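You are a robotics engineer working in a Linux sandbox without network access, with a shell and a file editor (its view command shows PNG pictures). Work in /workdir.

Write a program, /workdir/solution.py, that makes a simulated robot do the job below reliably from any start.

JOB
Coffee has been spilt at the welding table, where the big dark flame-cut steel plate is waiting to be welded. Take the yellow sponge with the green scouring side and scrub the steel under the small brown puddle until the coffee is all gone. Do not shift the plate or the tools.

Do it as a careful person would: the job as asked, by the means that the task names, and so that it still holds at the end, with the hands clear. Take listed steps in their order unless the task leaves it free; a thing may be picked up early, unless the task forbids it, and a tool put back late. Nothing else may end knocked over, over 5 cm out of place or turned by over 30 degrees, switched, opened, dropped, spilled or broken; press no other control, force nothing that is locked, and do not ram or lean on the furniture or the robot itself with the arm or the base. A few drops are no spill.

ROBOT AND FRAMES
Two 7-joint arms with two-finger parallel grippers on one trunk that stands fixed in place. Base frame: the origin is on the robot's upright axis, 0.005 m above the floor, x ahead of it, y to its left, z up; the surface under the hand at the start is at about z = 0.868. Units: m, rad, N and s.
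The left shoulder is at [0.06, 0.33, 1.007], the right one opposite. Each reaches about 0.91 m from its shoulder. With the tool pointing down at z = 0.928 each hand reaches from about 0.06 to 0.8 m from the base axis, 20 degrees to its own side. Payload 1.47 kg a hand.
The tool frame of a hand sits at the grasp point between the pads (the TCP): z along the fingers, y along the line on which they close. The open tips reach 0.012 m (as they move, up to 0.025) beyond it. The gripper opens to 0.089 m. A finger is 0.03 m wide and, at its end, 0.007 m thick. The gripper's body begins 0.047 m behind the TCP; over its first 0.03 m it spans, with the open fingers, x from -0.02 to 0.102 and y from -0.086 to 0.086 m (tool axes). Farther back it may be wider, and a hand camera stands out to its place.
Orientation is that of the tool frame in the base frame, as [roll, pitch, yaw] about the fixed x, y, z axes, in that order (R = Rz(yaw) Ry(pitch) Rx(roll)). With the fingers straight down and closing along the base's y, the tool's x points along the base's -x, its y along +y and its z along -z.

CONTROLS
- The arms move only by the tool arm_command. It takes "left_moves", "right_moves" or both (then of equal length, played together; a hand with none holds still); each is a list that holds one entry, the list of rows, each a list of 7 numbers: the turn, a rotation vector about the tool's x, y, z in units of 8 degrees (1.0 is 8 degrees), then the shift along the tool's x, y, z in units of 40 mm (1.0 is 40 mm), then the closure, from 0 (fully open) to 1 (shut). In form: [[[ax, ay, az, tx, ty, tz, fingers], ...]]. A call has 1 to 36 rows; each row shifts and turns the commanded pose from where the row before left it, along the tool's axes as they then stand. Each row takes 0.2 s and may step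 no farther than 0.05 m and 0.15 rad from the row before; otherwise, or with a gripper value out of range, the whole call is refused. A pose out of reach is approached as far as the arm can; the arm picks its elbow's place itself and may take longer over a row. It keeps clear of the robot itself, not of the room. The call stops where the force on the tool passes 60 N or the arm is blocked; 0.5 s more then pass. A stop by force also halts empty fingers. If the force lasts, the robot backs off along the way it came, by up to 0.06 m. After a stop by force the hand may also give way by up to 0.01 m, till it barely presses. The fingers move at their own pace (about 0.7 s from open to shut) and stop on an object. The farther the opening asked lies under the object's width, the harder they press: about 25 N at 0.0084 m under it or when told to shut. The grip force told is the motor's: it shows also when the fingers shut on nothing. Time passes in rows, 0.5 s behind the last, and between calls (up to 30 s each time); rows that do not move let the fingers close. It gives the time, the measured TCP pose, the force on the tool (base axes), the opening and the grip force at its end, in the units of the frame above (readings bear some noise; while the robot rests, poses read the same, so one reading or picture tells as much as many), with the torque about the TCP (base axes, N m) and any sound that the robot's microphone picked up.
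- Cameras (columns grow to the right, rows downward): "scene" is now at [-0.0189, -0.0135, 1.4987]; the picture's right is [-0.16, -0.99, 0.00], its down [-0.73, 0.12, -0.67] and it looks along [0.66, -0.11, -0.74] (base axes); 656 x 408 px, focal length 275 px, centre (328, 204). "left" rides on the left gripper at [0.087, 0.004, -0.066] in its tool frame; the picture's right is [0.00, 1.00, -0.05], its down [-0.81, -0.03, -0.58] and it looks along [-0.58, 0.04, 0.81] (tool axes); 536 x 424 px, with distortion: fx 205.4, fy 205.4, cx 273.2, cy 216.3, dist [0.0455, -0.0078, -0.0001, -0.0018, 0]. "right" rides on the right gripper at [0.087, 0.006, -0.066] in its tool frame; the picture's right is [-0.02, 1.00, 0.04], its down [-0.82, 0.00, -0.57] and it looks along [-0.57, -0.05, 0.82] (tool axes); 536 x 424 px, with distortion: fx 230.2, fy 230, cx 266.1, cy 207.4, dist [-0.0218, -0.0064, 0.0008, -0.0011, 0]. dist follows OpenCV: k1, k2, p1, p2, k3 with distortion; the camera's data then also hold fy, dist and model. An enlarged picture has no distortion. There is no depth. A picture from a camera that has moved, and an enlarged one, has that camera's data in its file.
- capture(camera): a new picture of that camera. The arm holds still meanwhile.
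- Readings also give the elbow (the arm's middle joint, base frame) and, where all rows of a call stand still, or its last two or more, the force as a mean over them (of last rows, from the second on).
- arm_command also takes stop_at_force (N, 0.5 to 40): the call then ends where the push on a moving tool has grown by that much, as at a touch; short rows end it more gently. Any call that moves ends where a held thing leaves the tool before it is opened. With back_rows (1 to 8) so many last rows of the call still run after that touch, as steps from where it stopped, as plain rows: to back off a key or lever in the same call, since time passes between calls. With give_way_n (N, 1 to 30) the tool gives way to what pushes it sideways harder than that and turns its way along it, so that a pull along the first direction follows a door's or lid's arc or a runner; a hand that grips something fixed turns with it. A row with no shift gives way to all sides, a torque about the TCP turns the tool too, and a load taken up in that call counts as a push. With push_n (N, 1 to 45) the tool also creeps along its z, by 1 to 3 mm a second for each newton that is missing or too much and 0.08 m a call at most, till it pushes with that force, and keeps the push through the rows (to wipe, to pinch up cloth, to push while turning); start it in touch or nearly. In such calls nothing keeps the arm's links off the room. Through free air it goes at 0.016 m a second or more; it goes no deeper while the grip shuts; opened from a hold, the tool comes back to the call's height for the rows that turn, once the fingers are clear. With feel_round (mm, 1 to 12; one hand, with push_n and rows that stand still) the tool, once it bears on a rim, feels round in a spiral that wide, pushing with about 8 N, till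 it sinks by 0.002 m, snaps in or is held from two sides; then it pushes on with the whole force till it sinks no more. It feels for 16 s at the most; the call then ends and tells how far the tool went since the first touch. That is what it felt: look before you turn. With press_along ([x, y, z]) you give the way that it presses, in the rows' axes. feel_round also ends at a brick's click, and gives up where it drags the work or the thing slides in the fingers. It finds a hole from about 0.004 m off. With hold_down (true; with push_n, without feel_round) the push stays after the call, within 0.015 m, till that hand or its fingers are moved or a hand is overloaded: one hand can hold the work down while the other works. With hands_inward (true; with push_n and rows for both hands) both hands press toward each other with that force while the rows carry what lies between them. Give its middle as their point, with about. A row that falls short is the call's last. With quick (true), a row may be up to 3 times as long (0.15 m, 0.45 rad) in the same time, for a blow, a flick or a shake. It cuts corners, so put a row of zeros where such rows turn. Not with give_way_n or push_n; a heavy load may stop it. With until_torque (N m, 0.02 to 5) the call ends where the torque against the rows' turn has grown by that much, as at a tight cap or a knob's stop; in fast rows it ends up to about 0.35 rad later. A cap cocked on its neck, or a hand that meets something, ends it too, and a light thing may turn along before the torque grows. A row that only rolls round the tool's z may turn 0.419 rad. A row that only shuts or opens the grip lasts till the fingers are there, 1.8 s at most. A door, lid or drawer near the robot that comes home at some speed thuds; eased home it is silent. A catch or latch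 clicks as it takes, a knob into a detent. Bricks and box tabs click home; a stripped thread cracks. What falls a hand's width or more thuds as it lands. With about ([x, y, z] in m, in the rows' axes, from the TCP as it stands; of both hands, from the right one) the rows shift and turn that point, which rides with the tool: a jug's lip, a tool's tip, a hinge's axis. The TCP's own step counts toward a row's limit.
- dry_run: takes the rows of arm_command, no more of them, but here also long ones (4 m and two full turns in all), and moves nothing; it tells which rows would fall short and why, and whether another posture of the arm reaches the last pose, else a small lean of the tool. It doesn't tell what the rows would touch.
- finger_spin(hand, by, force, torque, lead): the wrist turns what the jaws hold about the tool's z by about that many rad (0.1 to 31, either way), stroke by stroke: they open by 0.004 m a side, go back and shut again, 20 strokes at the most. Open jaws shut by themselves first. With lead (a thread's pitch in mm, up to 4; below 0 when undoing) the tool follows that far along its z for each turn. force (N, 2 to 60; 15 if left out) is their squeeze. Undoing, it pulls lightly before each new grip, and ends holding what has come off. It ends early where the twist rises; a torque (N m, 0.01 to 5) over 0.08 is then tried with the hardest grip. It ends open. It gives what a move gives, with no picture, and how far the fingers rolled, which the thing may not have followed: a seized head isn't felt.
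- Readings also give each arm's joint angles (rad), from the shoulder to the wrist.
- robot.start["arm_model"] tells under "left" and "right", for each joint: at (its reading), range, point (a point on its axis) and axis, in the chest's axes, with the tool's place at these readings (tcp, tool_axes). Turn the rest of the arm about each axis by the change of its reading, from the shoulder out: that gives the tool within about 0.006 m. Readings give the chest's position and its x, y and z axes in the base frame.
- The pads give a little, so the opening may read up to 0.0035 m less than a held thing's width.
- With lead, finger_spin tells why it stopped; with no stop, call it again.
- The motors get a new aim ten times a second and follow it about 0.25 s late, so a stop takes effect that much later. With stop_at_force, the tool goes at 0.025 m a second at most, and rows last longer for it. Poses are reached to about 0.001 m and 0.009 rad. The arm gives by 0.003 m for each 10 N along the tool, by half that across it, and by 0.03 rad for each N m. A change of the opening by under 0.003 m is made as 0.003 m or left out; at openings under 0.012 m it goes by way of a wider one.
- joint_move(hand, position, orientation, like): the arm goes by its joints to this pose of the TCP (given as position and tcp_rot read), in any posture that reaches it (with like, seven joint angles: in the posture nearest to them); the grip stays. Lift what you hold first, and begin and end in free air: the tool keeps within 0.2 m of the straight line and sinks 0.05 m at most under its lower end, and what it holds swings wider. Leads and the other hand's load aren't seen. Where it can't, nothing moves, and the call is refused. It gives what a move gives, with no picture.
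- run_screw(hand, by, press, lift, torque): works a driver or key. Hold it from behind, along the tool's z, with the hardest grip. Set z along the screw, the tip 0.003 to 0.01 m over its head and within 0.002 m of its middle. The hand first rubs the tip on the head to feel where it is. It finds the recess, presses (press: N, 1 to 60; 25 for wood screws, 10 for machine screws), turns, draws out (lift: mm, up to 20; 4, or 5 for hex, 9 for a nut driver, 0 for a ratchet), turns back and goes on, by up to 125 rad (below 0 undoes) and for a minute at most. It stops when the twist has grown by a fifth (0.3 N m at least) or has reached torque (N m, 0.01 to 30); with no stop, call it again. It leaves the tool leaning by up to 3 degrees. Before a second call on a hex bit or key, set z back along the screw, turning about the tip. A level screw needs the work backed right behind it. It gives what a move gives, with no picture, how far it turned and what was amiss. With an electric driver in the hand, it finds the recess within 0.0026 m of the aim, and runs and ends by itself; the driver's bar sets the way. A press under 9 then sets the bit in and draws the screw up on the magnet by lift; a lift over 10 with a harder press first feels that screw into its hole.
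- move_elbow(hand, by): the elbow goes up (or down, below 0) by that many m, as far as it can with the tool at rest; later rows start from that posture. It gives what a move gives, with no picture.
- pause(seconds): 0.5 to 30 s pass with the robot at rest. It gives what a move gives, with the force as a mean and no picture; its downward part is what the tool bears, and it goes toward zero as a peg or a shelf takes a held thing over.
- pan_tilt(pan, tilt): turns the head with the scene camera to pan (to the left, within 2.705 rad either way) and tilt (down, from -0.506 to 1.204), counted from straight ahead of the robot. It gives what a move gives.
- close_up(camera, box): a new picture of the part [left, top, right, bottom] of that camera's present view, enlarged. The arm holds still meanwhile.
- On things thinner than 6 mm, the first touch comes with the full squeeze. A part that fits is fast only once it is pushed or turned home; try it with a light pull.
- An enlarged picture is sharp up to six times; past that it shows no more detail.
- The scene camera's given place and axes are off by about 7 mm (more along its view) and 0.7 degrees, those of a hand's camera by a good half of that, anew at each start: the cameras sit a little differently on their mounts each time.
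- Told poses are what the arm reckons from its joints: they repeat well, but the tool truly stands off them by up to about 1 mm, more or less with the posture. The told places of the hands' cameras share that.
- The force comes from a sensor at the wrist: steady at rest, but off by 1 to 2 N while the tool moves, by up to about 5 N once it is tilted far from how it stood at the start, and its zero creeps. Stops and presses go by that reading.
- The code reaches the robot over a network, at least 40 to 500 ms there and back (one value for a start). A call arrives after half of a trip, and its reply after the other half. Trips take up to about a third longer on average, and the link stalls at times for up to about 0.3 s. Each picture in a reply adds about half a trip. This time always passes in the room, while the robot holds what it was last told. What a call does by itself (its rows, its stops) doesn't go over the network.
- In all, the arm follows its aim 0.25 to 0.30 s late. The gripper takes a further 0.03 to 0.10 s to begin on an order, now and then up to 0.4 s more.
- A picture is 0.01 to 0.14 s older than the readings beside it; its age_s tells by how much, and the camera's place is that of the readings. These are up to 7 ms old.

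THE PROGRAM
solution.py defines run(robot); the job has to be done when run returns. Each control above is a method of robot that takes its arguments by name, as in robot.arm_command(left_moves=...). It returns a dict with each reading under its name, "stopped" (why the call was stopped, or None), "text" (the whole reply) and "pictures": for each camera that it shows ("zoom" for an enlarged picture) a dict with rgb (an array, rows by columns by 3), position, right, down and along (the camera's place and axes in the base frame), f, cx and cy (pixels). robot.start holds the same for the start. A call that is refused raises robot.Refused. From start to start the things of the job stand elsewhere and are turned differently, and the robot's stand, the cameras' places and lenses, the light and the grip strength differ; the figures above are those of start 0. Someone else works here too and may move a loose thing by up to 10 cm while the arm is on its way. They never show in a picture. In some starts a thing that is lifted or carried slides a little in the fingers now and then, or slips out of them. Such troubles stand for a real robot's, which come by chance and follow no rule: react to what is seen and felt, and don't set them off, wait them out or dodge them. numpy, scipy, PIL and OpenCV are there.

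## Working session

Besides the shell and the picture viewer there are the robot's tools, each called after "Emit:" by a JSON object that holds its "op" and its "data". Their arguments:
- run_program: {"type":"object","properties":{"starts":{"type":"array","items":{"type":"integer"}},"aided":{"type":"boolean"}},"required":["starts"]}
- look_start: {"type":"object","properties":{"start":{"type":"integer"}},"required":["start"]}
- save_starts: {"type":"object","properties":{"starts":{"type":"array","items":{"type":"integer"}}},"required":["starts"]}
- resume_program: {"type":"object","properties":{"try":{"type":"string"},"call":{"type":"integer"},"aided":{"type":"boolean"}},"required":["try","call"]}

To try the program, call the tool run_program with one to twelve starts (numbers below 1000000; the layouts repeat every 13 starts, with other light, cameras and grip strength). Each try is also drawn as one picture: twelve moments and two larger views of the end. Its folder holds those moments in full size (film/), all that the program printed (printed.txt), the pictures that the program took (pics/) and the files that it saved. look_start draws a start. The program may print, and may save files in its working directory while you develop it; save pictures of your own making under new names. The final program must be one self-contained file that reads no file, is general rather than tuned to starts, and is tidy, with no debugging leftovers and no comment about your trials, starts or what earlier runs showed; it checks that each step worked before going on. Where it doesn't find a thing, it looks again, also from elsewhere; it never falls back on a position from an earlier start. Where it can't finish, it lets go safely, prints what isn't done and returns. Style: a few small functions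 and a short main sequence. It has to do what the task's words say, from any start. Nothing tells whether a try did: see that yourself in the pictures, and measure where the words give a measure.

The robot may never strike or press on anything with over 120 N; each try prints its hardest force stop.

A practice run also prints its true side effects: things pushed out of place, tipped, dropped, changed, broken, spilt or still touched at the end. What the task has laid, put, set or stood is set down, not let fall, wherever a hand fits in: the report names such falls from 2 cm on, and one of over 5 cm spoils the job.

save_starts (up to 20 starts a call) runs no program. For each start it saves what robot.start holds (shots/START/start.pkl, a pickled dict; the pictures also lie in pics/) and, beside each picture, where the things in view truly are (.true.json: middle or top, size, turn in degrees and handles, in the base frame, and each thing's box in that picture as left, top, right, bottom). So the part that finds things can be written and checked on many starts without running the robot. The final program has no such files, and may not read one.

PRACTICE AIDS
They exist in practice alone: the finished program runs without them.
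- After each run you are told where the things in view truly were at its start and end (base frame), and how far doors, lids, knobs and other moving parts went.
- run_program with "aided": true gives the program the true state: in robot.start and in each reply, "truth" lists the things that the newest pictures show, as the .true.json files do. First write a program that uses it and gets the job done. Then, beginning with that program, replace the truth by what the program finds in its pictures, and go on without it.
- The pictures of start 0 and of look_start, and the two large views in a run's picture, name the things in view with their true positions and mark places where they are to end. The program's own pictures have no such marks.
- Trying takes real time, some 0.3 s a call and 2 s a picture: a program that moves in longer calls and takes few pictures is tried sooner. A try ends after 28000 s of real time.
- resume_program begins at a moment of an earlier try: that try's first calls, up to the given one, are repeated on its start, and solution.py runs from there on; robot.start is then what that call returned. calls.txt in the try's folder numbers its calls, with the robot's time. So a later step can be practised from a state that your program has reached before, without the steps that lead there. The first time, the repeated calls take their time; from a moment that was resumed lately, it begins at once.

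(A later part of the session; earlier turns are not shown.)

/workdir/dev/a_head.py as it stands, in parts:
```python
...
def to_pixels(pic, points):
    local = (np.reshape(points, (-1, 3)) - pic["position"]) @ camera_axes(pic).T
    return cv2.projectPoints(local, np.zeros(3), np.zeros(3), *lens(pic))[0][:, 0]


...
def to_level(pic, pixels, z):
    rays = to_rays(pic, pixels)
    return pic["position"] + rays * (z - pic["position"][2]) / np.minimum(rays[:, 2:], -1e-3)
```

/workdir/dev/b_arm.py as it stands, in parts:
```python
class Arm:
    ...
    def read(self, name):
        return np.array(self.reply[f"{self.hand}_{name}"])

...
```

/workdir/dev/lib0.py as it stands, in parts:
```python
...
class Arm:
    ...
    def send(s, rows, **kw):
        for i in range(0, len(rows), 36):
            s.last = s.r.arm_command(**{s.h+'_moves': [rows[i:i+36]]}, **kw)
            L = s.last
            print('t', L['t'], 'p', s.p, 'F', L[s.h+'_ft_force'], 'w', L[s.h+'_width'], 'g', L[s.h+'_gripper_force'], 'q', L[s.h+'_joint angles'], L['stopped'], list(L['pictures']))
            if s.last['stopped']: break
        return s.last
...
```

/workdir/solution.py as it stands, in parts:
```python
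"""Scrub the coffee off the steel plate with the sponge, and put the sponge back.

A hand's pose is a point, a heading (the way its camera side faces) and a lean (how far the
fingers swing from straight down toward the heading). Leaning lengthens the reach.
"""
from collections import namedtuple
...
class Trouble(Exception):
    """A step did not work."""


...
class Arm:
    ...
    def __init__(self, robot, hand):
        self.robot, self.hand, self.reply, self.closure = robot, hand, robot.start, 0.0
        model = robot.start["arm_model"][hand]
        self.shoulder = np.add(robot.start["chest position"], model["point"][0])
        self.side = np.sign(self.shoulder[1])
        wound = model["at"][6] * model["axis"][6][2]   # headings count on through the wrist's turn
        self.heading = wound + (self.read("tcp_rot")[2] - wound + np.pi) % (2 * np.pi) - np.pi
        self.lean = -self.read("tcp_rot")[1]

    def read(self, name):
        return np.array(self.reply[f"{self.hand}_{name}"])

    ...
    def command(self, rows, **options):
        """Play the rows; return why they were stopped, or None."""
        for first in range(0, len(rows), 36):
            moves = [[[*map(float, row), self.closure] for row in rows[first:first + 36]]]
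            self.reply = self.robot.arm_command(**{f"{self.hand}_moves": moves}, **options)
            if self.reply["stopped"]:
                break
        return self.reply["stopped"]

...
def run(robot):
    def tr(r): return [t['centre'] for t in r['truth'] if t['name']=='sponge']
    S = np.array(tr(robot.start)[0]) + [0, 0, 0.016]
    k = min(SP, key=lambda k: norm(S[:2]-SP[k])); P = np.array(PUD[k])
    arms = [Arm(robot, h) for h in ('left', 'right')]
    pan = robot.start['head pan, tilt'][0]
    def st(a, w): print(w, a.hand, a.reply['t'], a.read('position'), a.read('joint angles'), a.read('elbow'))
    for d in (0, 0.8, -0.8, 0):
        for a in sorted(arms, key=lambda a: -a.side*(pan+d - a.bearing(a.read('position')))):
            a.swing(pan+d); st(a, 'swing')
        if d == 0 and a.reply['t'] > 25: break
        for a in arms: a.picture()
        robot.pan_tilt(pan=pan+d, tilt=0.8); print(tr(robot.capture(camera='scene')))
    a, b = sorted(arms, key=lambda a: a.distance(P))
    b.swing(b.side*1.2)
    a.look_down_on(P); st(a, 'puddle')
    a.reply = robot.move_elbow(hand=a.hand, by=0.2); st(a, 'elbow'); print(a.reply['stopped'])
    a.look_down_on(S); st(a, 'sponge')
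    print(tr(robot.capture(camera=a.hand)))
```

```bash
cd /workdir; cat > dev/data.py <<'E'
import glob, json, re, pickle, cv2, numpy as np
PUD = {0:[0.623,-0.117,0.895],1:[0.885,-0.229,0.961],2:[0.815,0.547,1.003],3:[0.658,-0.064,0.91],4:[0.665,-0.67,0.987],5:[0.05,-0.922,0.978],6:[0.63,-0.704,0.98],7:[0.65,-0.65,0.969],8:[0.839,-0.113,0.958],9:[0.547,-0.788,1.004],10:[0.554,-0.177,0.879],11:[0.662,-0.682,0.961],12:[0.583,-0.169,0.854]}
SP = {}
for s in range(13):
    for c in ('scene','left','right'):
        for t in json.load(open(f'/workdir/shots/{s}/pics/000_{c}.true.json'))['things']:
            if t['name']=='sponge': SP[s]=t
def load(f):
    p={k:(np.array(v) if isinstance(v,list) else v) for k,v in json.load(open(f[:-4]+'.json')).items()}
    p['rgb']=cv2.imread(f)[:,:,::-1].copy(); p['file']=f
    return p
def allpics(pat='006_*'):
    for d in sorted(glob.glob('/workdir/shots/*')):
        s=int(d.split('/')[-1])
        for c,p in pickle.load(open(d+'/start.pkl','rb'))['pictures'].items():
            p['file']=f'shots/{s}/pics/000_{c}.png'; yield s,p
    for f in sorted(glob.glob(f'runs/{pat}/pics/*.png')):
        if '/000_' in f or 'zoom' in f: continue
        yield int(re.search(r'start(\d+)',f)[1]),load(f)
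E
cat > t2.py <<'E'
import sys; sys.path.insert(0,'dev')
from data import *
exec(open('dev/a_head.py').read())
def tints(pic):
    L=np.log(cv2.GaussianBlur(pic['rgb'].astype(np.float32),(0,0),0.8)+6)
    t=np.dstack([L[...,0]-L[...,1], L[...,1]-L[...,2]])
    t-=np.median(t[L[...,1]>np.median(L[...,1])],axis=0)
    return t[...,0],t[...,1],L[...,1]
pos,neg,sp=[],[],[]
for s,p in allpics():
    rg,gb,L=tints(p)
    m=((rg+gb>0.6)&(rg>0.1)&(gb>0.25)).astype(np.uint8)
    n,lab,st,cen=cv2.connectedComponentsWithStats(m)
    P=np.array(PUD[s%13])
    S=np.array(SP[s%13]['centre']); S[2]=SP[s%13]['top_z']
    u,v=to_pixels(p,S)[0]
    if 0<u<L.shape[1]-1 and 0<v<L.shape[0]-1 and (S-p['position'])@p['along']>0.1: sp.append([rg[int(v),int(u)],gb[int(v),int(u)],L[int(v),int(u)]])
    for i in range(1,n):
        if st[i,4]<12: continue
        X=to_level(p,cen[i],P[2])[0]
        if min(norm(X[:2]-[.06,.33]),norm(X[:2]-[.06,-.33]))>1.2: continue
        b=(lab==i).astype(np.uint8); k=int(np.sqrt(st[i,4])*0.3)+4
        D=cv2.distanceTransform(1-b,cv2.DIST_L2,3); ring=(D>2)&(D<k); b=b>0
        c=cv2.findContours(b.astype(np.uint8),0,1)[0][0]
        area=cv2.contourArea(cv2.convexHull(to_level(p,c,P[2])[:,:2].astype(np.float32)))*1e4
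        if area<3 or area>100: continue
        f=[np.median(x[b])-np.median(x[ring]) for x in (rg,gb,L)]+[np.percentile(np.hypot(rg,gb)[ring],80), np.subtract(*np.percentile(L[ring],[80,20])),area]
        (pos if norm(X-P)<0.06 else neg).append(f)
pos,neg,sp=map(np.array,(pos,neg,sp))
print(len(pos),len(neg)); print(np.percentile(pos,[0,2,10,50,90,98,100],axis=0).round(2))
im=np.full((800,1200,3),255,np.uint8)
def plot(k,A,B,i,j,rx,ry,name):
    ox,oy=k%3*400,k//3*400
    for t in np.arange(-2,3,0.2):
        if rx[0]<t<rx[1]: x=int(ox+(t-rx[0])/(rx[1]-rx[0])*390); cv2.line(im,(x,oy),(x,oy+390),(220,220,220)); cv2.putText(im,f'{t:.1f}',(x-10,oy+395),0,0.3,(0,0,0))
        if ry[0]<t<ry[1]: y=int(oy+390-(t-ry[0])/(ry[1]-ry[0])*390); cv2.line(im,(ox,y),(ox+390,y),(220,220,220)); cv2.putText(im,f'{t:.1f}',(ox,y),0,0.3,(0,0,0))
    for D,c in ((B,(255,0,0)),(A,(0,0,255))):
        for f in D: cv2.circle(im,(int(ox+np.clip((f[i]-rx[0])/(rx[1]-rx[0]),0,1)*390),int(oy+390-np.clip((f[j]-ry[0])/(ry[1]-ry[0]),0,1)*390)),2,c,-1)
    cv2.putText(im,name,(ox+30,oy+15),0,0.5,(0,0,0))
plot(0,pos,neg,0,1,(0,1.2),(0,1.8),'rg / gb'); plot(1,pos,neg,2,1,(-1.5,1.5),(0,1.8),'L / gb'); plot(2,pos,neg,3,4,(0,0.8),(0,1.8),'ring chroma / ring rough'); plot(3,pos,neg,2,4,(-1.5,1.5),(0,1.8),'L / rough'); plot(4,sp,[],0,1,(-1.2,.4),(-.4,1.2),'sponge')
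cv2.imwrite('/tmp/a.png',im)
E
python3 t2.py
```

```text
164 950
[[ 0.19  0.29 -1.24  0.05  0.09  3.57]
 [ 0.23  0.36 -1.07  0.06  0.11  4.29]
 [ 0.28  0.42 -1.01  0.07  0.13  6.19]
 [ 0.34  0.59 -0.9   0.08  0.21 19.4 ]
 [ 0.4   0.93 -0.74  0.12  0.71 26.74]
 [ 0.45  1.2  -0.64  0.23  1.05 29.09]
 [ 0.45  1.25 -0.54  0.27  1.36 29.43]]
```

View /tmp/a.png

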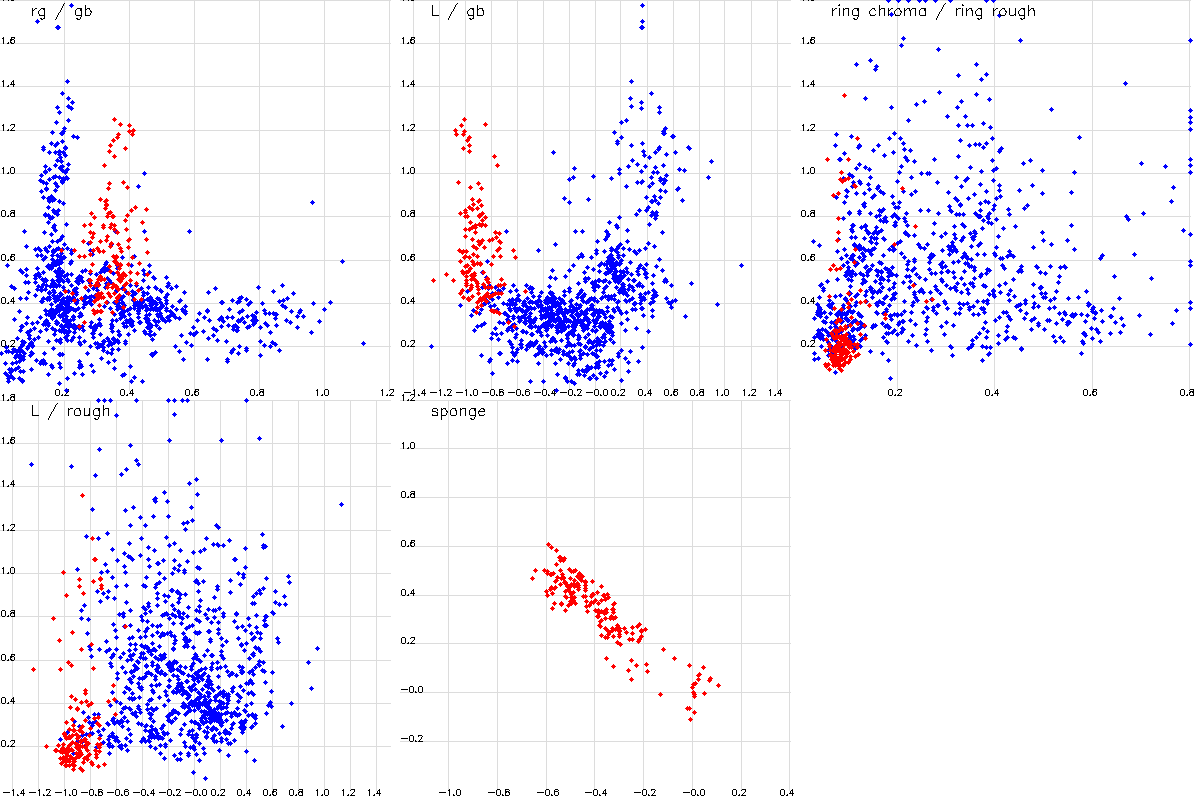

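```bash
cd /workdir; python3 - <<'E'
src=open('t2.py').read()
src=src.replace("pos,neg,sp=[],[],[]","pos,neg,sp=[],[],[];crops=[]")
src=src.replace("        (pos if","""        if norm(X-P)>=0.06 and f[2]<-0.5 and f[1]>0.3 and f[0]>0.18 and f[4]<0.6:
            r=max(st[i,2],st[i,3])+10; cr=cv2.resize(cv2.getRectSubPix(p['rgb'],(int(2*r),int(2*r)),tuple(cen[i])),(130,130))[:,:,::-1].copy()
            cv2.putText(cr,' '.join(f'{v:.2f}' for v in f[:3]),(1,10),0,0.38,(0,255,255)); cv2.putText(cr,' '.join(f'{v:.2f}' for v in f[3:]),(1,125),0,0.38,(0,255,255)); crops.append(cr)
        (pos if""")
src=src[:src.index("im=np.full")]
exec(src)
print(len(crops))
while len(crops)%10: crops.append(crops[0]*0)
cv2.imwrite('/tmp/a.png',np.vstack([np.hstack(crops[i:i+10]) for i in range(0,len(crops),10)]))
E
```

```text
164 950
[[ 0.19  0.29 -1.24  0.05  0.09  3.57]
 [ 0.23  0.36 -1.07  0.06  0.11  4.29]
 [ 0.28  0.42 -1.01  0.07  0.13  6.19]
 [ 0.34  0.59 -0.9   0.08  0.21 19.4 ]
 [ 0.4   0.93 -0.74  0.12  0.71 26.74]
 [ 0.45  1.2  -0.64  0.23  1.05 29.09]
 [ 0.45  1.25 -0.54  0.27  1.36 29.43]]
61
```

View /tmp/a.png

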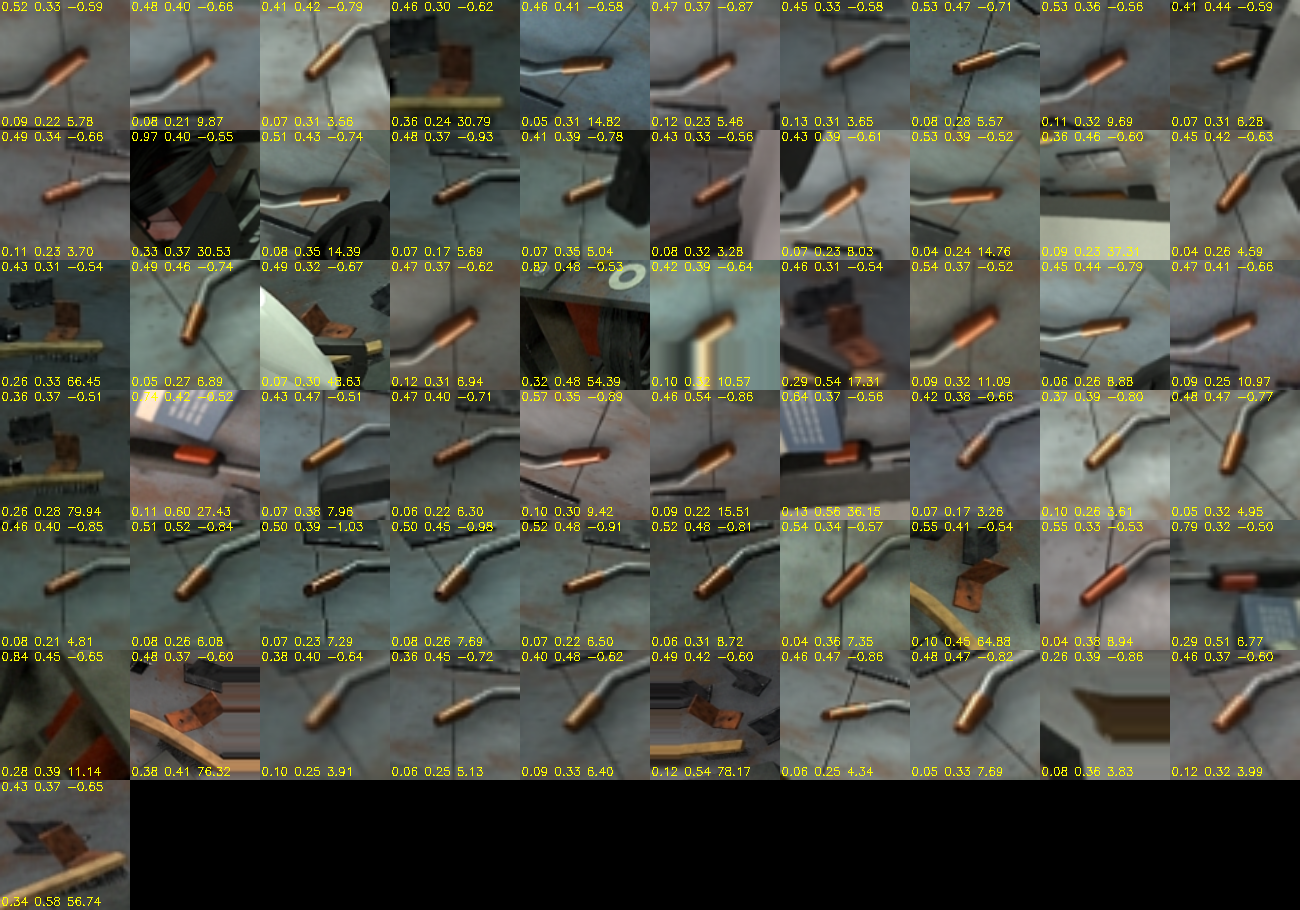

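```bash
cd /workdir; cat > dev/main.py <<'E'
"""Scrub the coffee off the steel plate with the sponge, and put the sponge back.

A hand's pose is a point, a heading (the way its camera side faces) and a lean (how far the
fingers swing from straight down toward the heading). Leaning lengthens the reach.
"""
from collections import namedtuple
from itertools import combinations, product

import cv2
import numpy as np
from numpy.linalg import norm
from scipy.spatial.transform import Rotation

UP = np.array([0.0, 0.0, 1.0])
OPEN = 0.089           # widest opening of the jaws
ARM_SPAN = 0.635       # shoulder to wrist, with the elbow still a little bent
ARM_FOLDED = 0.22      # shoulder to wrist, with the elbow nearly shut
HAND_LENGTH = 0.247    # wrist to TCP, along the tool
WRIST_OFFSET = 0.076   # wrist to TCP, across the tool
HIGH = 1.33            # height at which a hand passes over everything on a table
SQUEEZE = 0.6          # opening that holds the sponge, as a part of its width
BITE = 0.023           # how far the fingertips reach down the sponge's sides
CARRY = 0.05           # height of the carrying TCP over the plate
SCRUB_FORCE = 6.0

Sponge = namedtuple("Sponge", "top yaw length width")   # top: the middle of its upper face
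Puddle = namedtuple("Puddle", "middle outline")


class Trouble(Exception):
    """A step did not work."""


# ---------------------------------------------------------------- geometry

def flat(heading):
    return np.array([np.cos(heading), np.sin(heading), 0.0])


def nearest_angle(angle, to, period=2 * np.pi):
    return to + (angle - to + period / 2) % period - period / 2


def at_height(point, z):
    return np.r_[point[:2], z]


def tool_axes(heading, lean):
    return Rotation.from_euler("xyz", [np.pi, -lean, heading])


def lens(pic):
    matrix = [[pic["f"], 0, pic["cx"]], [0, pic.get("fy", pic["f"]), pic["cy"]], [0, 0, 1]]
    return np.array(matrix, float), np.array(pic.get("dist", np.zeros(5)), float)


def camera_axes(pic):
    return np.array([pic["right"], pic["down"], pic["along"]], float)


def to_pixels(pic, points):
    local = (np.reshape(points, (-1, 3)) - pic["position"]) @ camera_axes(pic).T
    return cv2.projectPoints(local, np.zeros(3), np.zeros(3), *lens(pic))[0][:, 0]


def to_rays(pic, pixels):
    plain = cv2.undistortPoints(np.array(pixels, float).reshape(-1, 1, 2), *lens(pic))[:, 0]
    rays = np.c_[plain, np.ones(len(plain))] @ camera_axes(pic)
    return rays / norm(rays, axis=1, keepdims=True)


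def to_level(pic, pixels, z):
    """Where the pixels' rays meet the level plane at height z."""
    rays = to_rays(pic, pixels)
    return pic["position"] + rays * (z - pic["position"][2]) / np.minimum(rays[:, 2:], -1e-3)


def crossing(rays):
    """The point nearest to the rays (origin, direction)."""
    across = [np.eye(3) - np.outer(way, way) for _, way in rays]
    pull = sum(matrix @ origin for matrix, (origin, _) in zip(across, rays))
    return np.linalg.lstsq(sum(across), pull, rcond=None)[0]


def rays_through(point, rays):
    return [(origin, way) for origin, way in rays if norm(np.cross(point - origin, way)) < 0.025]


def grown(points, margin):
    ring = [margin * flat(angle) for angle in np.arange(8) * np.pi / 4]
    return (np.reshape(points, (-1, 1, 3)) + ring).reshape(-1, 3)


def area_mask(pic, points):
    """The pixels within the convex hull of the points."""
    hull = cv2.convexHull(to_pixels(pic, points).round().astype(np.int32))
    return cv2.fillConvexPoly(np.zeros(pic["rgb"].shape[:2], np.uint8), hull, 1) > 0


def corners(sponge):
    along, across = sponge.length * flat(sponge.yaw), sponge.width * flat(sponge.yaw + np.pi / 2)
    return np.array([sponge.top + a * along + b * across for a, b in product((-0.5, 0.5), repeat=2)])


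# ---------------------------------------------------------------- seeing

def tints(pic):
    """Log red/green and green/blue, counted from the picture's own grey, and log brightness."""
    red, green, blue = cv2.split(np.log(cv2.GaussianBlur(np.float32(pic["rgb"]), (0, 0), 0.8) + 6))
    tint = np.dstack([red - green, green - blue])
    return np.dstack([tint - np.median(tint[green >= np.median(green)], axis=0), green])


def blobs(mask, least):
    _, labels, stats, _ = cv2.connectedComponentsWithStats(np.uint8(mask))
    return (labels == label for label in np.flatnonzero(stats[:, 4] >= least) if label)


def hull_of(blob):
    return cv2.convexHull(cv2.findNonZero(np.uint8(blob)))[:, 0]


def coffee_in(pic):
    """Pixel outlines of dark yellow-brown patches on even grey. Rust and copper are redder."""
    tint, found = tints(pic), []
    red, yellow, _ = cv2.split(tint)
    for blob in blobs((red + yellow > 0.5) & (red > 0.08) & (yellow > 0.25), 10):
        away = cv2.distanceTransform(np.uint8(~blob), cv2.DIST_L2, 3)
        ring = tint[(away > 2) & (away < 4 + 0.3 * np.sqrt(blob.sum()))]
        redder, yellower, brighter = np.median(tint[blob], axis=0) - np.median(ring, axis=0)
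        grey = np.percentile(norm(ring[:, :2], axis=1), 70) < 0.25
        even = np.ptp(np.percentile(ring[:, 2], [25, 75])) < 0.45
        if grey and even and brighter < -0.5 and redder > 0.15 and yellower > 1.2 * redder:
            found.append(hull_of(blob))
    return found


def sponge_in(pic, z, expected=None):
    """The sponge, taking its top to be at height z. Yellow alone counts only where expected."""
    red, yellow, _ = cv2.split(tints(pic))
    scourer = (yellow - red > 0.42) & (red < -0.15) & (yellow > 0.1)
    foam = (yellow > 0.5) & (abs(red) < 0.4 * yellow)
    for mask in (scourer, scourer | foam):
        for blob in blobs(cv2.morphologyEx(np.uint8(mask), cv2.MORPH_CLOSE, np.ones((3, 3))), 40):
            outline = np.float32(to_level(pic, hull_of(blob), z)[:, :2])
            middle, sides, angle = cv2.minAreaRect(outline)
            yaw = np.radians(angle + 90 * (sides[0] < sides[1]))
            sponge = Sponge(at_height(middle, z), yaw, max(sides), min(sides))
            known = expected is not None and norm(sponge.top - expected) < 0.04
            fits = 0.06 < sponge.length < 0.14 and 0.022 < sponge.width < 0.1
            solid = blob.sum() > 0.7 * cv2.contourArea(hull_of(blob))
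            if fits and solid and norm(middle) < 1.3 and (known or scourer[blob].mean() > 0.04):
                return sponge
    return None


def coffee_left(pic, puddle):
    """The area in square metres that still looks brown in and just around the puddle's place."""
    tint = cv2.GaussianBlur(tints(pic), (0, 0), 2)
    place = area_mask(pic, grown(puddle.outline, 0.008))
    steel = area_mask(pic, grown(puddle.outline, 0.02)) & ~place
    red, yellow, _ = cv2.split(tint - np.median(tint[steel], axis=0))
    brown = place & (red + yellow > 0.2) & (yellow > 0.1)
    return brown.sum() * (norm(puddle.middle - pic["position"]) / pic["f"]) ** 2


def clutter(pic, sponge, shift):
    """The length of sharp edges (things, the table's rim) that the sponge would slide across."""
    edges = cv2.Canny(np.uint8(np.clip(60 * (tints(pic)[..., 2] - 1.5), 0, 255)), 25, 45) > 0
    top, foot = corners(sponge), corners(sponge) - sponge.width / 2 * UP
    way = area_mask(pic, grown([*foot, *(foot + shift)], 0.02))
    way &= ~area_mask(pic, grown([*foot, *top], 0.012))
    return (edges & way).sum() * norm(sponge.top - pic["position"]) / pic["f"]


# ---------------------------------------------------------------- moving

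class Arm:
    """One arm with its hand and camera. Only one arm at a time works low over the table."""

    def __init__(self, robot, hand):
        self.robot, self.hand, self.reply = robot, hand, robot.start
        self.shoulder = np.add(robot.start["chest position"], robot.start["arm_model"][hand]["point"][0])
        self.side = np.sign(self.shoulder[1])
        self.closure, self.heading, self.lean, self.unloaded = 0.0, 0.0, 0.0, 0.0
        self.low, self.parked, self.other = False, False, None

    def read(self, name):
        return np.array(self.reply[f"{self.hand}_{name}"])

    def bearing(self, point):
        return np.arctan2(*(point - self.shoulder)[1::-1])

    def distance(self, point):
        return norm((point - self.shoulder)[:2])

    def stretch(self, point, heading, lean):
        """How far the wrist is from the shoulder in that pose."""
        along = np.sin(lean) * flat(heading) - np.cos(lean) * UP
        span = point - HAND_LENGTH * along - self.shoulder
        return np.hypot(span @ along, norm(np.cross(span, along)) - WRIST_OFFSET)

    def reaches(self, point, heading, lean):
        return all(ARM_FOLDED < self.stretch(point + lift * UP, heading, lean) < ARM_SPAN
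                   for lift in (0.0, 0.07))

    def holds(self):
        return self.closure > 0 and self.read("gripper_force") > 2.5

    def picture(self):
        return self.robot.capture(camera=self.hand)["pictures"][self.hand]

    def play(self, rows, **options):
        """Play the rows; return why they were stopped, or None."""
        for first in range(0, len(rows), 36):
            moves = [[[*map(float, row), self.closure] for row in rows[first:first + 36]]]
            self.reply = self.robot.arm_command(**{f"{self.hand}_moves": moves}, **options)
            if self.reply["stopped"]:
                break
        return self.reply["stopped"]

    def rows(self, points, heading, lean, step):
        """Rows through the points, none longer than step; the hand turns on the way to the first."""
        point, angles = self.read("position"), self.read("tcp_rot")
        axes = Rotation.from_euler("xyz", angles)
        last, rows = np.r_[point, nearest_angle(angles[2], self.heading), -angles[1]], []
        for goal in (np.r_[target, heading, lean] for target in points):
            count = int(max(norm((goal - last)[:3]) / step, norm((goal - last)[3:]) / 0.13)) + 1
            for pose in np.linspace(last, goal, count + 1)[1:]:
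                turn = (axes.inv() * tool_axes(*pose[3:])).as_rotvec(degrees=True)
                rows.append(np.r_[turn / 8, axes.inv().apply(pose[:3] - point) / 0.04])
                point, axes = pose[:3], tool_axes(*pose[3:])
            last = goal
        self.heading, self.lean = heading, lean
        return rows

    def move(self, points, heading=None, lean=None, step=0.03, **options):
        heading, lean = self.heading if heading is None else heading, self.lean if lean is None else lean
        stopped = self.play(self.rows(np.reshape(points, (-1, 3)), heading, lean, step), **options)
        if stopped:
            raise Trouble(stopped)

    def rise_to(self, z):
        self.move(at_height(self.read("position"), z), step=0.02)

    def lower_to(self, z, force=2.0):
        """Go straight down to z, or until something is touched; tell whether it was."""
        self.unloaded = self.read("ft_force")[2]
        rows = self.rows([at_height(self.read("position"), z)], self.heading, self.lean, 0.004)
        return bool(self.play(rows, stop_at_force=force))

    def rub(self, points, force, step):
        """Go through the points at the present height, pressing down."""
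        here = self.read("position")
        path = [here] * 3 + [at_height(point, here[2]) for point in points]
        down = tool_axes(self.heading, self.lean).inv().apply(-UP)
        self.move(path, step=step, push_n=float(max(1, force + self.unloaded)), press_along=down.tolist())

    def jaws(self, opening):
        self.closure = float(1 - opening / OPEN)
        self.play(np.zeros((3, 6)))

    def swing(self, bearing, lean=0.75):
        """Go round the shoulder to a high lookout on that bearing, elbow up."""
        if self.low:
            here = self.read("position")
            self.move(here + 0.06 * UP - 0.03 * flat(self.bearing(here)))
        start = self.bearing(self.read("position"))
        bearing = self.side * np.clip(self.side * bearing, -0.35, 1.9)
        for angle in np.linspace(start, bearing, int(abs(bearing - start)) + 2)[0 if self.low else 1:]:
            self.reply = self.robot.joint_move(
                hand=self.hand, position=(at_height(self.shoulder, HIGH) + 0.47 * flat(angle)).tolist(),
                orientation=[np.pi, -lean, float(angle)],
                like=[float(-self.side * angle), -0.4, 0.0, 1.8, 0.0, 1.75 - lean, 0.0])
        self.heading, self.lean, self.low, self.parked = bearing, lean, False, False

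    def hover(self, point, heading, lean):
        """Come down to the pose, or as near as the arm reaches, with the other arm out of the way."""
        if not self.other.parked:
            self.other.swing(1.1 * self.other.side)
            self.other.parked = True
        if not self.low:
            self.swing(self.bearing(point))
            self.low = True
        while self.stretch(point, heading, lean) > ARM_SPAN and self.distance(point) > 0.3:
            point = point - 0.005 * flat(self.bearing(point))
        self.move(point, heading, lean, step=0.04)

    def look_down_on(self, point):
        heading = self.bearing(point)
        lean = np.interp(self.distance(point), [0.3, 0.45, 0.7, 0.9], [0.1, 0.4, 0.4, 0.9])
        self.hover(point + 0.13 * UP - 0.04 * flat(heading), heading, lean)
        return self.picture()

    def look_closely_at(self, point):
        pic = self.look_down_on(point)
        box = np.clip(to_pixels(pic, grown(point, 0.1)), 0, pic["rgb"].shape[1::-1])
        box = [int(edge) for edge in (*box.min(axis=0), *box.max(axis=0))]
        return self.robot.close_up(camera=self.hand, box=box)["pictures"]["zoom"]


def nearer(arms, point):
    return min(arms, key=lambda arm: arm.distance(point))


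# ---------------------------------------------------------------- finding

def survey(robot, arms):
    """Yield new pictures: first from where the cameras are, then from ever more lookouts."""
    ahead = robot.start["head pan, tilt"][0]
    yield from (arm.picture() for arm in arms)
    yield robot.capture(camera="scene")["pictures"]["scene"]
    for turn, lean in ((0, 0.75), (0.6, 0.75), (-0.6, 0.75), (0, 0.3), (1.3, 0.5), (-1.3, 0.5)):
        robot.pan_tilt(pan=float(np.clip(ahead + turn, -2.5, 2.5)), tilt=0.85)
        for arm in sorted(arms, key=lambda arm: (not arm.low, -arm.side * ahead)):
            arm.swing(ahead + turn, lean)
            yield arm.picture()
            yield robot.capture(camera="scene")["pictures"]["scene"]


def likely_spots(rays):
    """Points at table height where rays from different places meet, the best supported first."""
    spots = [crossing(pair) for pair in combinations(rays, 2) if pair[0][1] @ pair[1][1] < 0.97]
    groups = sorted((rays_through(spot, rays) for spot in spots), key=len, reverse=True)
    spots = [crossing(group) for group in groups if len(group) > 1]
    return [spot for spot in spots if 0.72 < spot[2] < 1.1]


def find_puddle(robot, arms):
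    def sightings(pic):
        return [(pic["position"], to_rays(pic, cv2.minAreaRect(hull)[0])[0]) for hull in coffee_in(pic)]

    rays, visited = [], []
    for pic in survey(robot, arms):
        rays += sightings(pic)
        for spot in likely_spots(rays):
            arm = nearer(arms, spot)
            if arm.distance(spot) > 0.95 or any(norm(spot - old) < 0.03 for old in visited):
                continue
            visited.append(spot)
            close = [arm.look_closely_at(spot + aside * flat(arm.bearing(spot) + np.pi / 2))
                     for aside in (0.0,)]
            spot = crossing(rays_through(spot, rays + sightings(close[0])))
            patches = [to_level(close[0], hull, spot[2]) for hull in coffee_in(close[0])]
            if any(min(cv2.minAreaRect(np.float32(patch[:, :2]))[1]) > 0.024 for patch in patches):
                outline = np.vstack(patches)
                return Puddle((outline.min(axis=0) + outline.max(axis=0)) / 2, outline)
    raise Trouble("no puddle of coffee was found within reach")


def find_sponge(robot, arms, puddle):
    """The sponge as seen from right above. Until it is felt, its top is taken as level with the plate's."""
    for pic in survey(robot, arms):
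        sponge = sponge_in(pic, puddle.middle[2])
        for _ in range(3):
            if sponge is None:
                break
            aim, arm = sponge.top, nearer(arms, puddle.middle)
            if arm.distance(aim) > 0.8:
                arm = nearer(arms, aim)
            sponge = sponge_in(arm.look_down_on(aim), aim[2], aim)
            if sponge and norm(sponge.top - aim) < 0.03:
                return sponge
    raise Trouble("the sponge was not found")


# ---------------------------------------------------------------- planning

def scrub_path(puddle, heading):
    """Close strokes over the whole puddle, first along the heading and then across it."""
    path = []
    for way in (heading, heading + np.pi / 2):
        axes = np.array([flat(way), flat(way + np.pi / 2)])
        spread = (puddle.outline - puddle.middle) @ axes.T
        (back, right), (front, left) = spread.min(axis=0), spread.max(axis=0)
        for lane in np.linspace(right, left, int((left - right) / 0.015) + 2):
            path += [puddle.middle + [end, lane] @ axes for end in (back, front)]
    return path + [puddle.middle]


def grasp_heading(arm, sponge):
    return nearest_angle(sponge.yaw, arm.bearing(sponge.top), np.pi)


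def plan_grasp(arms, places, puddle):
    """The arm and the least lean that serve the sponge's places and the puddle alike, or None."""
    for lean, arm in product(np.linspace(0, 0.9, 10), sorted(arms, key=lambda a: a.distance(puddle.middle))):
        heading = arm.bearing(puddle.middle)
        poses = [(place.top, grasp_heading(arm, place)) for place in places]
        poses.append((max(puddle.outline, key=arm.distance), heading))
        if all(arm.reaches(*pose, lean) for pose in poses):
            return arm, lean
    return None


def plan_slide(arms, sponge, puddle):
    """The nearest place, over bare table, where an arm that reaches the puddle can grasp the sponge."""
    arm = nearer(arms, sponge.top)
    arm.swing(arm.bearing(sponge.top))
    pic, options = arm.picture(), []
    seen = sponge_in(pic, sponge.top[2], sponge.top) or sponge
    for way in map(flat, np.arange(16) * np.pi / 8):
        for length in np.arange(0.03, 0.3, 0.01):
            if plan_grasp(arms, [sponge._replace(top=sponge.top + far * way) for far in (length - 0.025, length)], puddle):
                options.append((clutter(pic, seen, length * way), length, sponge.top + length * way))
                break
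    options = [option for option in options if option[0] < 0.15]
    if not options:
        raise Trouble("there is no clear way to bring the sponge within reach")
    return min(options, key=lambda option: 2 * option[0] + option[1])[2]


# ---------------------------------------------------------------- handling

def touch_top(arm, sponge, heading, lean):
    """Rest the half-shut fingertips on the sponge; return the height of its top."""
    arm.hover(sponge.top + 0.08 * UP, heading, lean)
    arm.jaws(SQUEEZE * sponge.width)
    if not arm.lower_to(sponge.top[2] - 0.015):
        raise Trouble("the sponge was not felt where it was seen")
    return arm.read("position")[2] - 0.023 * np.cos(lean) - 0.015 * np.sin(lean)


def back_off(arm):
    here = arm.read("position")
    arm.move([here + 0.035 * UP, here + 0.08 * UP - 0.05 * np.sin(arm.lean) * flat(arm.heading)])


def slide(arms, sponge, goal):
    """Draw the sponge over the table with the fingertips."""
    arm = nearer(arms, sponge.top)
    far = max(sponge.top, goal, key=arm.distance)
    heading = arm.bearing(far)
    if arm.distance(far) > 0.93:
        raise Trouble("the sponge is out of reach")
    lean = next((lean for lean in np.linspace(0, 1, 11) if arm.reaches(far, heading, lean)), 1.1)
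    touch_top(arm, sponge, heading, lean)
    arm.rub([arm.read("position") + goal - sponge.top], force=4.0, step=0.008)
    back_off(arm)
    arm.jaws(OPEN)


def take(arm, sponge, lean):
    """Feel the sponge's height, look once more, and grip it by its long sides. Return where it lay."""
    top = touch_top(arm, sponge, grasp_heading(arm, sponge), lean)
    touched = arm.read("position")[2]
    back_off(arm)
    arm.jaws(OPEN)
    seen = sponge_in(arm.picture(), top, at_height(sponge.top, top))
    if seen is None or norm((seen.top - sponge.top)[:2]) > 0.015 or abs(np.sin(seen.yaw - sponge.yaw)) > 0.2:
        raise Trouble("the sponge has moved")
    arm.move(at_height(seen.top, touched + 0.01), nearest_angle(seen.yaw, arm.heading, np.pi))
    if arm.lower_to(touched - BITE, force=3.0):
        raise Trouble("the fingers met something beside the sponge")
    arm.jaws(SQUEEZE * seen.width)
    if not arm.holds():
        raise Trouble("the fingers shut on nothing")
    return seen


def carry(arm, point, heading, height):
    """Carry the sponge low over the table and the plate, and lower it at the point until it rests."""
    arm.rise_to(height)
    arm.move(at_height(point, height), heading)
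    if not arm.holds():
        raise Trouble("the sponge has slipped out")
    if not arm.lower_to(point[2] - 0.02):
        raise Trouble("nothing was felt under the sponge")


def scrub(arm, puddle):
    heading = arm.bearing(puddle.middle)
    carry(arm, puddle.middle, heading, puddle.middle[2] + CARRY + 0.01)
    path = scrub_path(puddle, heading)
    for strokes in (path, path[::-1]):
        arm.rub(strokes, SCRUB_FORCE, step=0.02)
        if not arm.holds() or arm.read("ft_force")[2] - arm.unloaded < SCRUB_FORCE / 3:
            raise Trouble("the sponge did not stay pressed on the steel")


def let_go(arm):
    """Set down what the hand holds where it is, and lift the open hand off."""
    if arm.holds() and arm.read("ft_force")[2] - arm.unloaded < 2:
        arm.lower_to(arm.read("position")[2] - 0.1)
    arm.jaws(OPEN)
    back_off(arm)


def put_back(arm, place):
    carry(arm, place.top, grasp_heading(arm, place), arm.read("position")[2] + 0.03)
    arm.jaws(OPEN)
    back_off(arm)


def clean(robot, arms, puddle):
    home = place = None
    for _ in range(8):
        try:
            sponge = find_sponge(robot, arms, puddle)
            plan = plan_grasp(arms, [sponge, place or sponge], puddle)
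            if plan is None:
                home = home or place or sponge
                slide(arms, sponge, plan_slide(arms, sponge, puddle))
                continue
            arm, lean = plan
            sponge = take(arm, sponge, lean)
            place = place or sponge
            scrub(arm, puddle)
            put_back(arm, place)
            if coffee_left(arm.look_closely_at(puddle.middle), puddle) < 4e-6:
                return home or place
        except Trouble as trouble:
            print("Trying again:", trouble)
            for arm in arms:
                if arm.low:
                    let_go(arm)
    raise Trouble("the coffee is not all gone")


def run(robot):
    left, right = arms = Arm(robot, "left"), Arm(robot, "right")
    left.other, right.other = right, left
    try:
        puddle = find_puddle(robot, arms)
        home = clean(robot, arms, puddle)
        sponge = find_sponge(robot, arms, puddle)
        if norm((sponge.top - home.top)[:2]) > 0.025:
            slide(arms, sponge, home.top)
        print("Done.")
    except (Trouble, robot.Refused) as trouble:
        print("Not done:", trouble)
    for arm in arms:
        if arm.low:
            arm.swing(arm.bearing(arm.read("position")))
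E
cat > dev/wrap.py <<'E'


# ---- development logging
import time as _time
_log = []
def _fmt(v):
    if isinstance(v, Arm): return v.hand
    if isinstance(v, Puddle): return f'Puddle({v.middle.round(3)} size {np.ptp(v.outline, axis=0).round(3)})'
    if isinstance(v, Sponge): return f'Sponge({v.top.round(4)} yaw {np.degrees(v.yaw):.0f} {v.length:.3f}x{v.width:.3f})'
    if isinstance(v, dict): return 'pic'
    if isinstance(v, np.ndarray): return str(v.round(4)) if v.size < 8 else 'arr'
    if isinstance(v, (tuple, list)): return '(' + ','.join(map(_fmt, v)) + ')' if len(v) < 5 else 'list'
    if isinstance(v, float): return f'{v:.4g}'
    return str(v)[:24]
def _trace(name):
    f = globals()[name]
    def g(*a, **k):
        _log.append(f'> {name} ' + ' '.join(map(_fmt, a)))
        r = f(*a, **k)
        _log.append(f'< {name} = {_fmt(r)}')
        return r
    globals()[name] = g
for _n in 'find_puddle find_sponge plan_slide touch_top slide take scrub let_go put_back coffee_left clutter shifted'.split():
    if _n in globals(): _trace(_n)
class _Spy:
    def __init__(s, r): s.r, s.start, s.Refused, s.n = r, r.start, r.Refused, 0
    def __getattr__(s, name):
        def call(**k):
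            s.n += 1
            try: r = getattr(s.r, name)(**k)
            except s.Refused as e:
                _log.append(f'  {s.n} {name} REFUSED {e}'); raise
            h = k.get('hand') or ('left' if 'left_moves' in k else 'right' if 'right_moves' in k else None)
            o = {a: round(b, 1) for a, b in k.items() if a in ('push_n', 'stop_at_force')}
            if h: _log.append(f"  {s.n} {name[:5]} {h[0]} t={r['t']} p={r[h+'_position']} r={r[h+'_tcp_rot'][1:]} F={r[h+'_ft_force']} T={r[h+'_wrist_torque']} w={r[h+'_width']} g={r[h+'_gripper_force']} q={[round(v, 2) for v in r[h+'_joint angles']]} {o or ''} {(r['stopped'] or '')[:110]} {[(a, b) for a, b in r.items() if 'sound' in a or 'short' in a or 'heard' in a] or ''}")
            else: _log.append(f"  {s.n} {name} {k.get('camera', '')} " + ' '.join(str({a: b for a, b in t.items() if a != 'name'}) for t in r.get('truth') or [] if t['name'] == 'sponge'))
            return r
        return call
_run = run
def run(robot):
    try: _run(_Spy(robot))
    finally: open('log.txt', 'w').write('\n'.join(_log) + f'\ncpu {_time.process_time():.1f}\n')
E
cat > t3.py <<'E'
import sys; sys.path.insert(0,'dev')
from data import *
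from main import *
import collections
tp=collections.Counter(); 
for s,p in allpics():
    P=np.array(PUD[s%13]); S=np.array(SP[s%13]['centre']); S[2]=SP[s%13]['top_z']
    for h in coffee_in(p):
        X=to_level(p,cv2.minAreaRect(h)[0],P[2])[0]
        if norm(X-P)<0.05: tp['pud']+=1
        else:
            tp['fpud']+=1
            if norm(X[:2])<1.4: print('FP pud',p['file'],h.mean(0).round(),(X-P).round(2))
    sp=sponge_in(p,P[2])
    if sp:
        if norm(sp.top-S)<0.05: tp['sp']+=1
        else: print('FP sponge',p['file'],(sp.top-S).round(2),to_pixels(p,sp.top).round())
    tp['n']+=1
print(tp)
E
python3 t3.py; cat dev/main.py dev/wrap.py > solution.py
```

```text
FP sponge shots/17/pics/000_left.png [-0.06 -0.01 -0.  ] [[117. 348.]]
FP sponge shots/19/pics/000_left.png [-0.01  0.08 -0.  ] [[ 10. 320.]]
FP pud shots/27/pics/000_right.png [529. 114.] [-0.56  0.33  0.  ]
FP sponge shots/30/pics/000_right.png [-0.04 -0.06 -0.  ] [[364. 304.]]
FP sponge shots/37/pics/000_left.png [-0.05  0.   -0.  ] [[216. 411.]]
FP sponge shots/5/pics/000_left.png [ 0.22  1.32 -0.  ] [[521. 354.]]
FP sponge shots/6/pics/000_right.png [-0.02 -0.05 -0.  ] [[356. 281.]]
FP sponge shots/6/pics/000_left.png [-0.01  0.06 -0.  ] [[ 16. 276.]]
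FP pud runs/006_start12/pics/012_left.png [ 50. 344.] [-0.92  1.14  0.  ]
FP pud runs/006_start12/pics/015_scene.png [ 30. 338.] [-1.12  0.78  0.  ]
FP sponge runs/006_start4/pics/006_right.png [ 0.03  0.04 -0.  ] [[100. 247.]]
FP sponge runs/006_start6/pics/012_left.png [ 0.    0.06 -0.  ] [[527. 290.]]
FP pud runs/006_start9/pics/015_scene.png [652. 229.] [-0.02  0.07  0.  ]
Counter({'n': 264, 'sp': 186, 'pud': 131, 'fpud': 12})
```

Emit:
{"op": "run_program", "data": {"starts": [0,1,7], "aided": true}}

```text
start 0: the program ran to its end; ended at 110 s after 51 calls; force stops 0; side effects: none; picture: runs/008_start0/film.png
truly, at the start (base frame, m): sponge middle [0.248, 0.078, 0.884]; pliers jaw middle [0.416, -0.221, 0.873], turned to -0.0 degrees (shut 0.0, open 28.0); long pliers middle [0.429, -0.219, 0.874], turned -66.0 degrees; marker cap middle [0.339, 0.448, 0.876], turned -172.0 degrees; marker pen middle [0.386, 0.455, 0.876], turned -172.0 degrees; flame-cut crank plate middle [0.61, -0.03, 0.882], turned -176.0 degrees; draw bolt middle [0.347, -0.481, 0.88], turned 107.0 degrees; calculator middle [0.641, -0.368, 0.918], turned 159.0 degrees; large washer middle [0.264, 0.477, 0.871], turned 144.0 degrees
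truly, at the end (base frame, m): sponge middle [0.245, 0.074, 0.884]; vice jaw middle [0.35, 0.786, 0.971], slid to 0.0291 (shut 0.0, open 0.078); vice screw handle middle [0.344, 0.885, 0.951], turned to 1350.0 degrees (shut 0.0, open 3600.0)
truly, parts that move: pliers jaw turns from 0 (shut) to 28 (open) degrees: -0 at the start, -0 to -0 on the way, -0 at the end; welding gun trigger slides from 0 (shut) to 6 (open) mm: -0 at the start, -0 to -0 on the way, -0 at the end; vice jaw slides from 0 (shut) to 78 (open) mm: 29.1 at the start, 29.1 to 29.1 on the way, 29.1 at the end; vice screw handle turns from 0 (shut) to 3600 (open) degrees: 1350 at the start, 1350 to 1350 on the way, 1350 at the end
Done.

start 1: the program ran to its end; ended at 180 s after 91 calls; force stops 0; side effects: none; picture: runs/008_start1/film.png
truly, at the start (base frame, m): sponge middle [0.748, 0.253, 0.949]; large washer middle [0.559, 0.444, 0.935], turned -139.0 degrees; tape measure middle [0.629, 0.523, 0.965], turned 170.0 degrees; pliers jaw middle [0.655, -0.247, 0.937], turned to 0.0 degrees (shut 0.0, open 28.0); long pliers middle [0.668, -0.253, 0.938], turned -101.0 degrees
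truly, at the end (base frame, m): sponge middle [0.745, 0.252, 0.949]; large washer middle [0.559, 0.444, 0.935], turned -139.0 degrees; flux tin lid middle [0.578, -0.856, 1.023], turned 175.0 degrees; marker cap middle [0.723, 0.384, 0.941], turned -118.0 degrees; draw bolt nut middle [0.45, -0.604, 0.945], turned -130.0 degrees
truly, parts that move: pliers jaw turns from 0 (shut) to 28 (open) degrees: 0 at the start, 0 to 0 on the way, 0 at the end; welding gun trigger slides from 0 (shut) to 6 (open) mm: -0 at the start, -0 to -0 on the way, -0 at the end; vice jaw slides from 0 (shut) to 82 (open) mm: 30.9 at the start, 30.9 to 30.9 on the way, 30.9 at the end
Done.

start 7: the program ran to its end; ended at 561 s after 221 calls; force stops 0; side effects: crank blank was pushed out of place; picture: runs/008_start7/film.png
truly, at the start (base frame, m): sponge middle [0.813, -0.098, 0.957]; pliers jaw middle [0.418, -0.558, 0.945], turned to 0.0 degrees (shut 0.0, open 28.0); long pliers middle [0.429, -0.568, 0.946], turned -122.0 degrees; draw bolt middle [0.176, -0.739, 0.953], turned -34.0 degrees; calculator middle [0.494, -0.862, 0.994], turned 116.0 degrees
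truly, at the end (base frame, m): sponge middle [0.777, -0.076, 0.957]; long pliers middle [0.429, -0.568, 0.946], turned -122.0 degrees; pliers jaw middle [0.418, -0.558, 0.945], turned to 0.0 degrees (shut 0.0, open 28.0)
truly, parts that move: pliers jaw turns from 0 (shut) to 28 (open) degrees: 0 at the start, 0 to 0 on the way, 0 at the end; welding gun trigger slides from 0 (shut) to 6 (open) mm: -0 at the start, -0 to -0 on the way, -0 at the end
Trying again: stopped in row 3 (right hand): the held thing left the tool; the commanded pose is now the measured one
Trying again: the sponge has moved
Trying again: the sponge has moved
Not done: the coffee is not all gone
```

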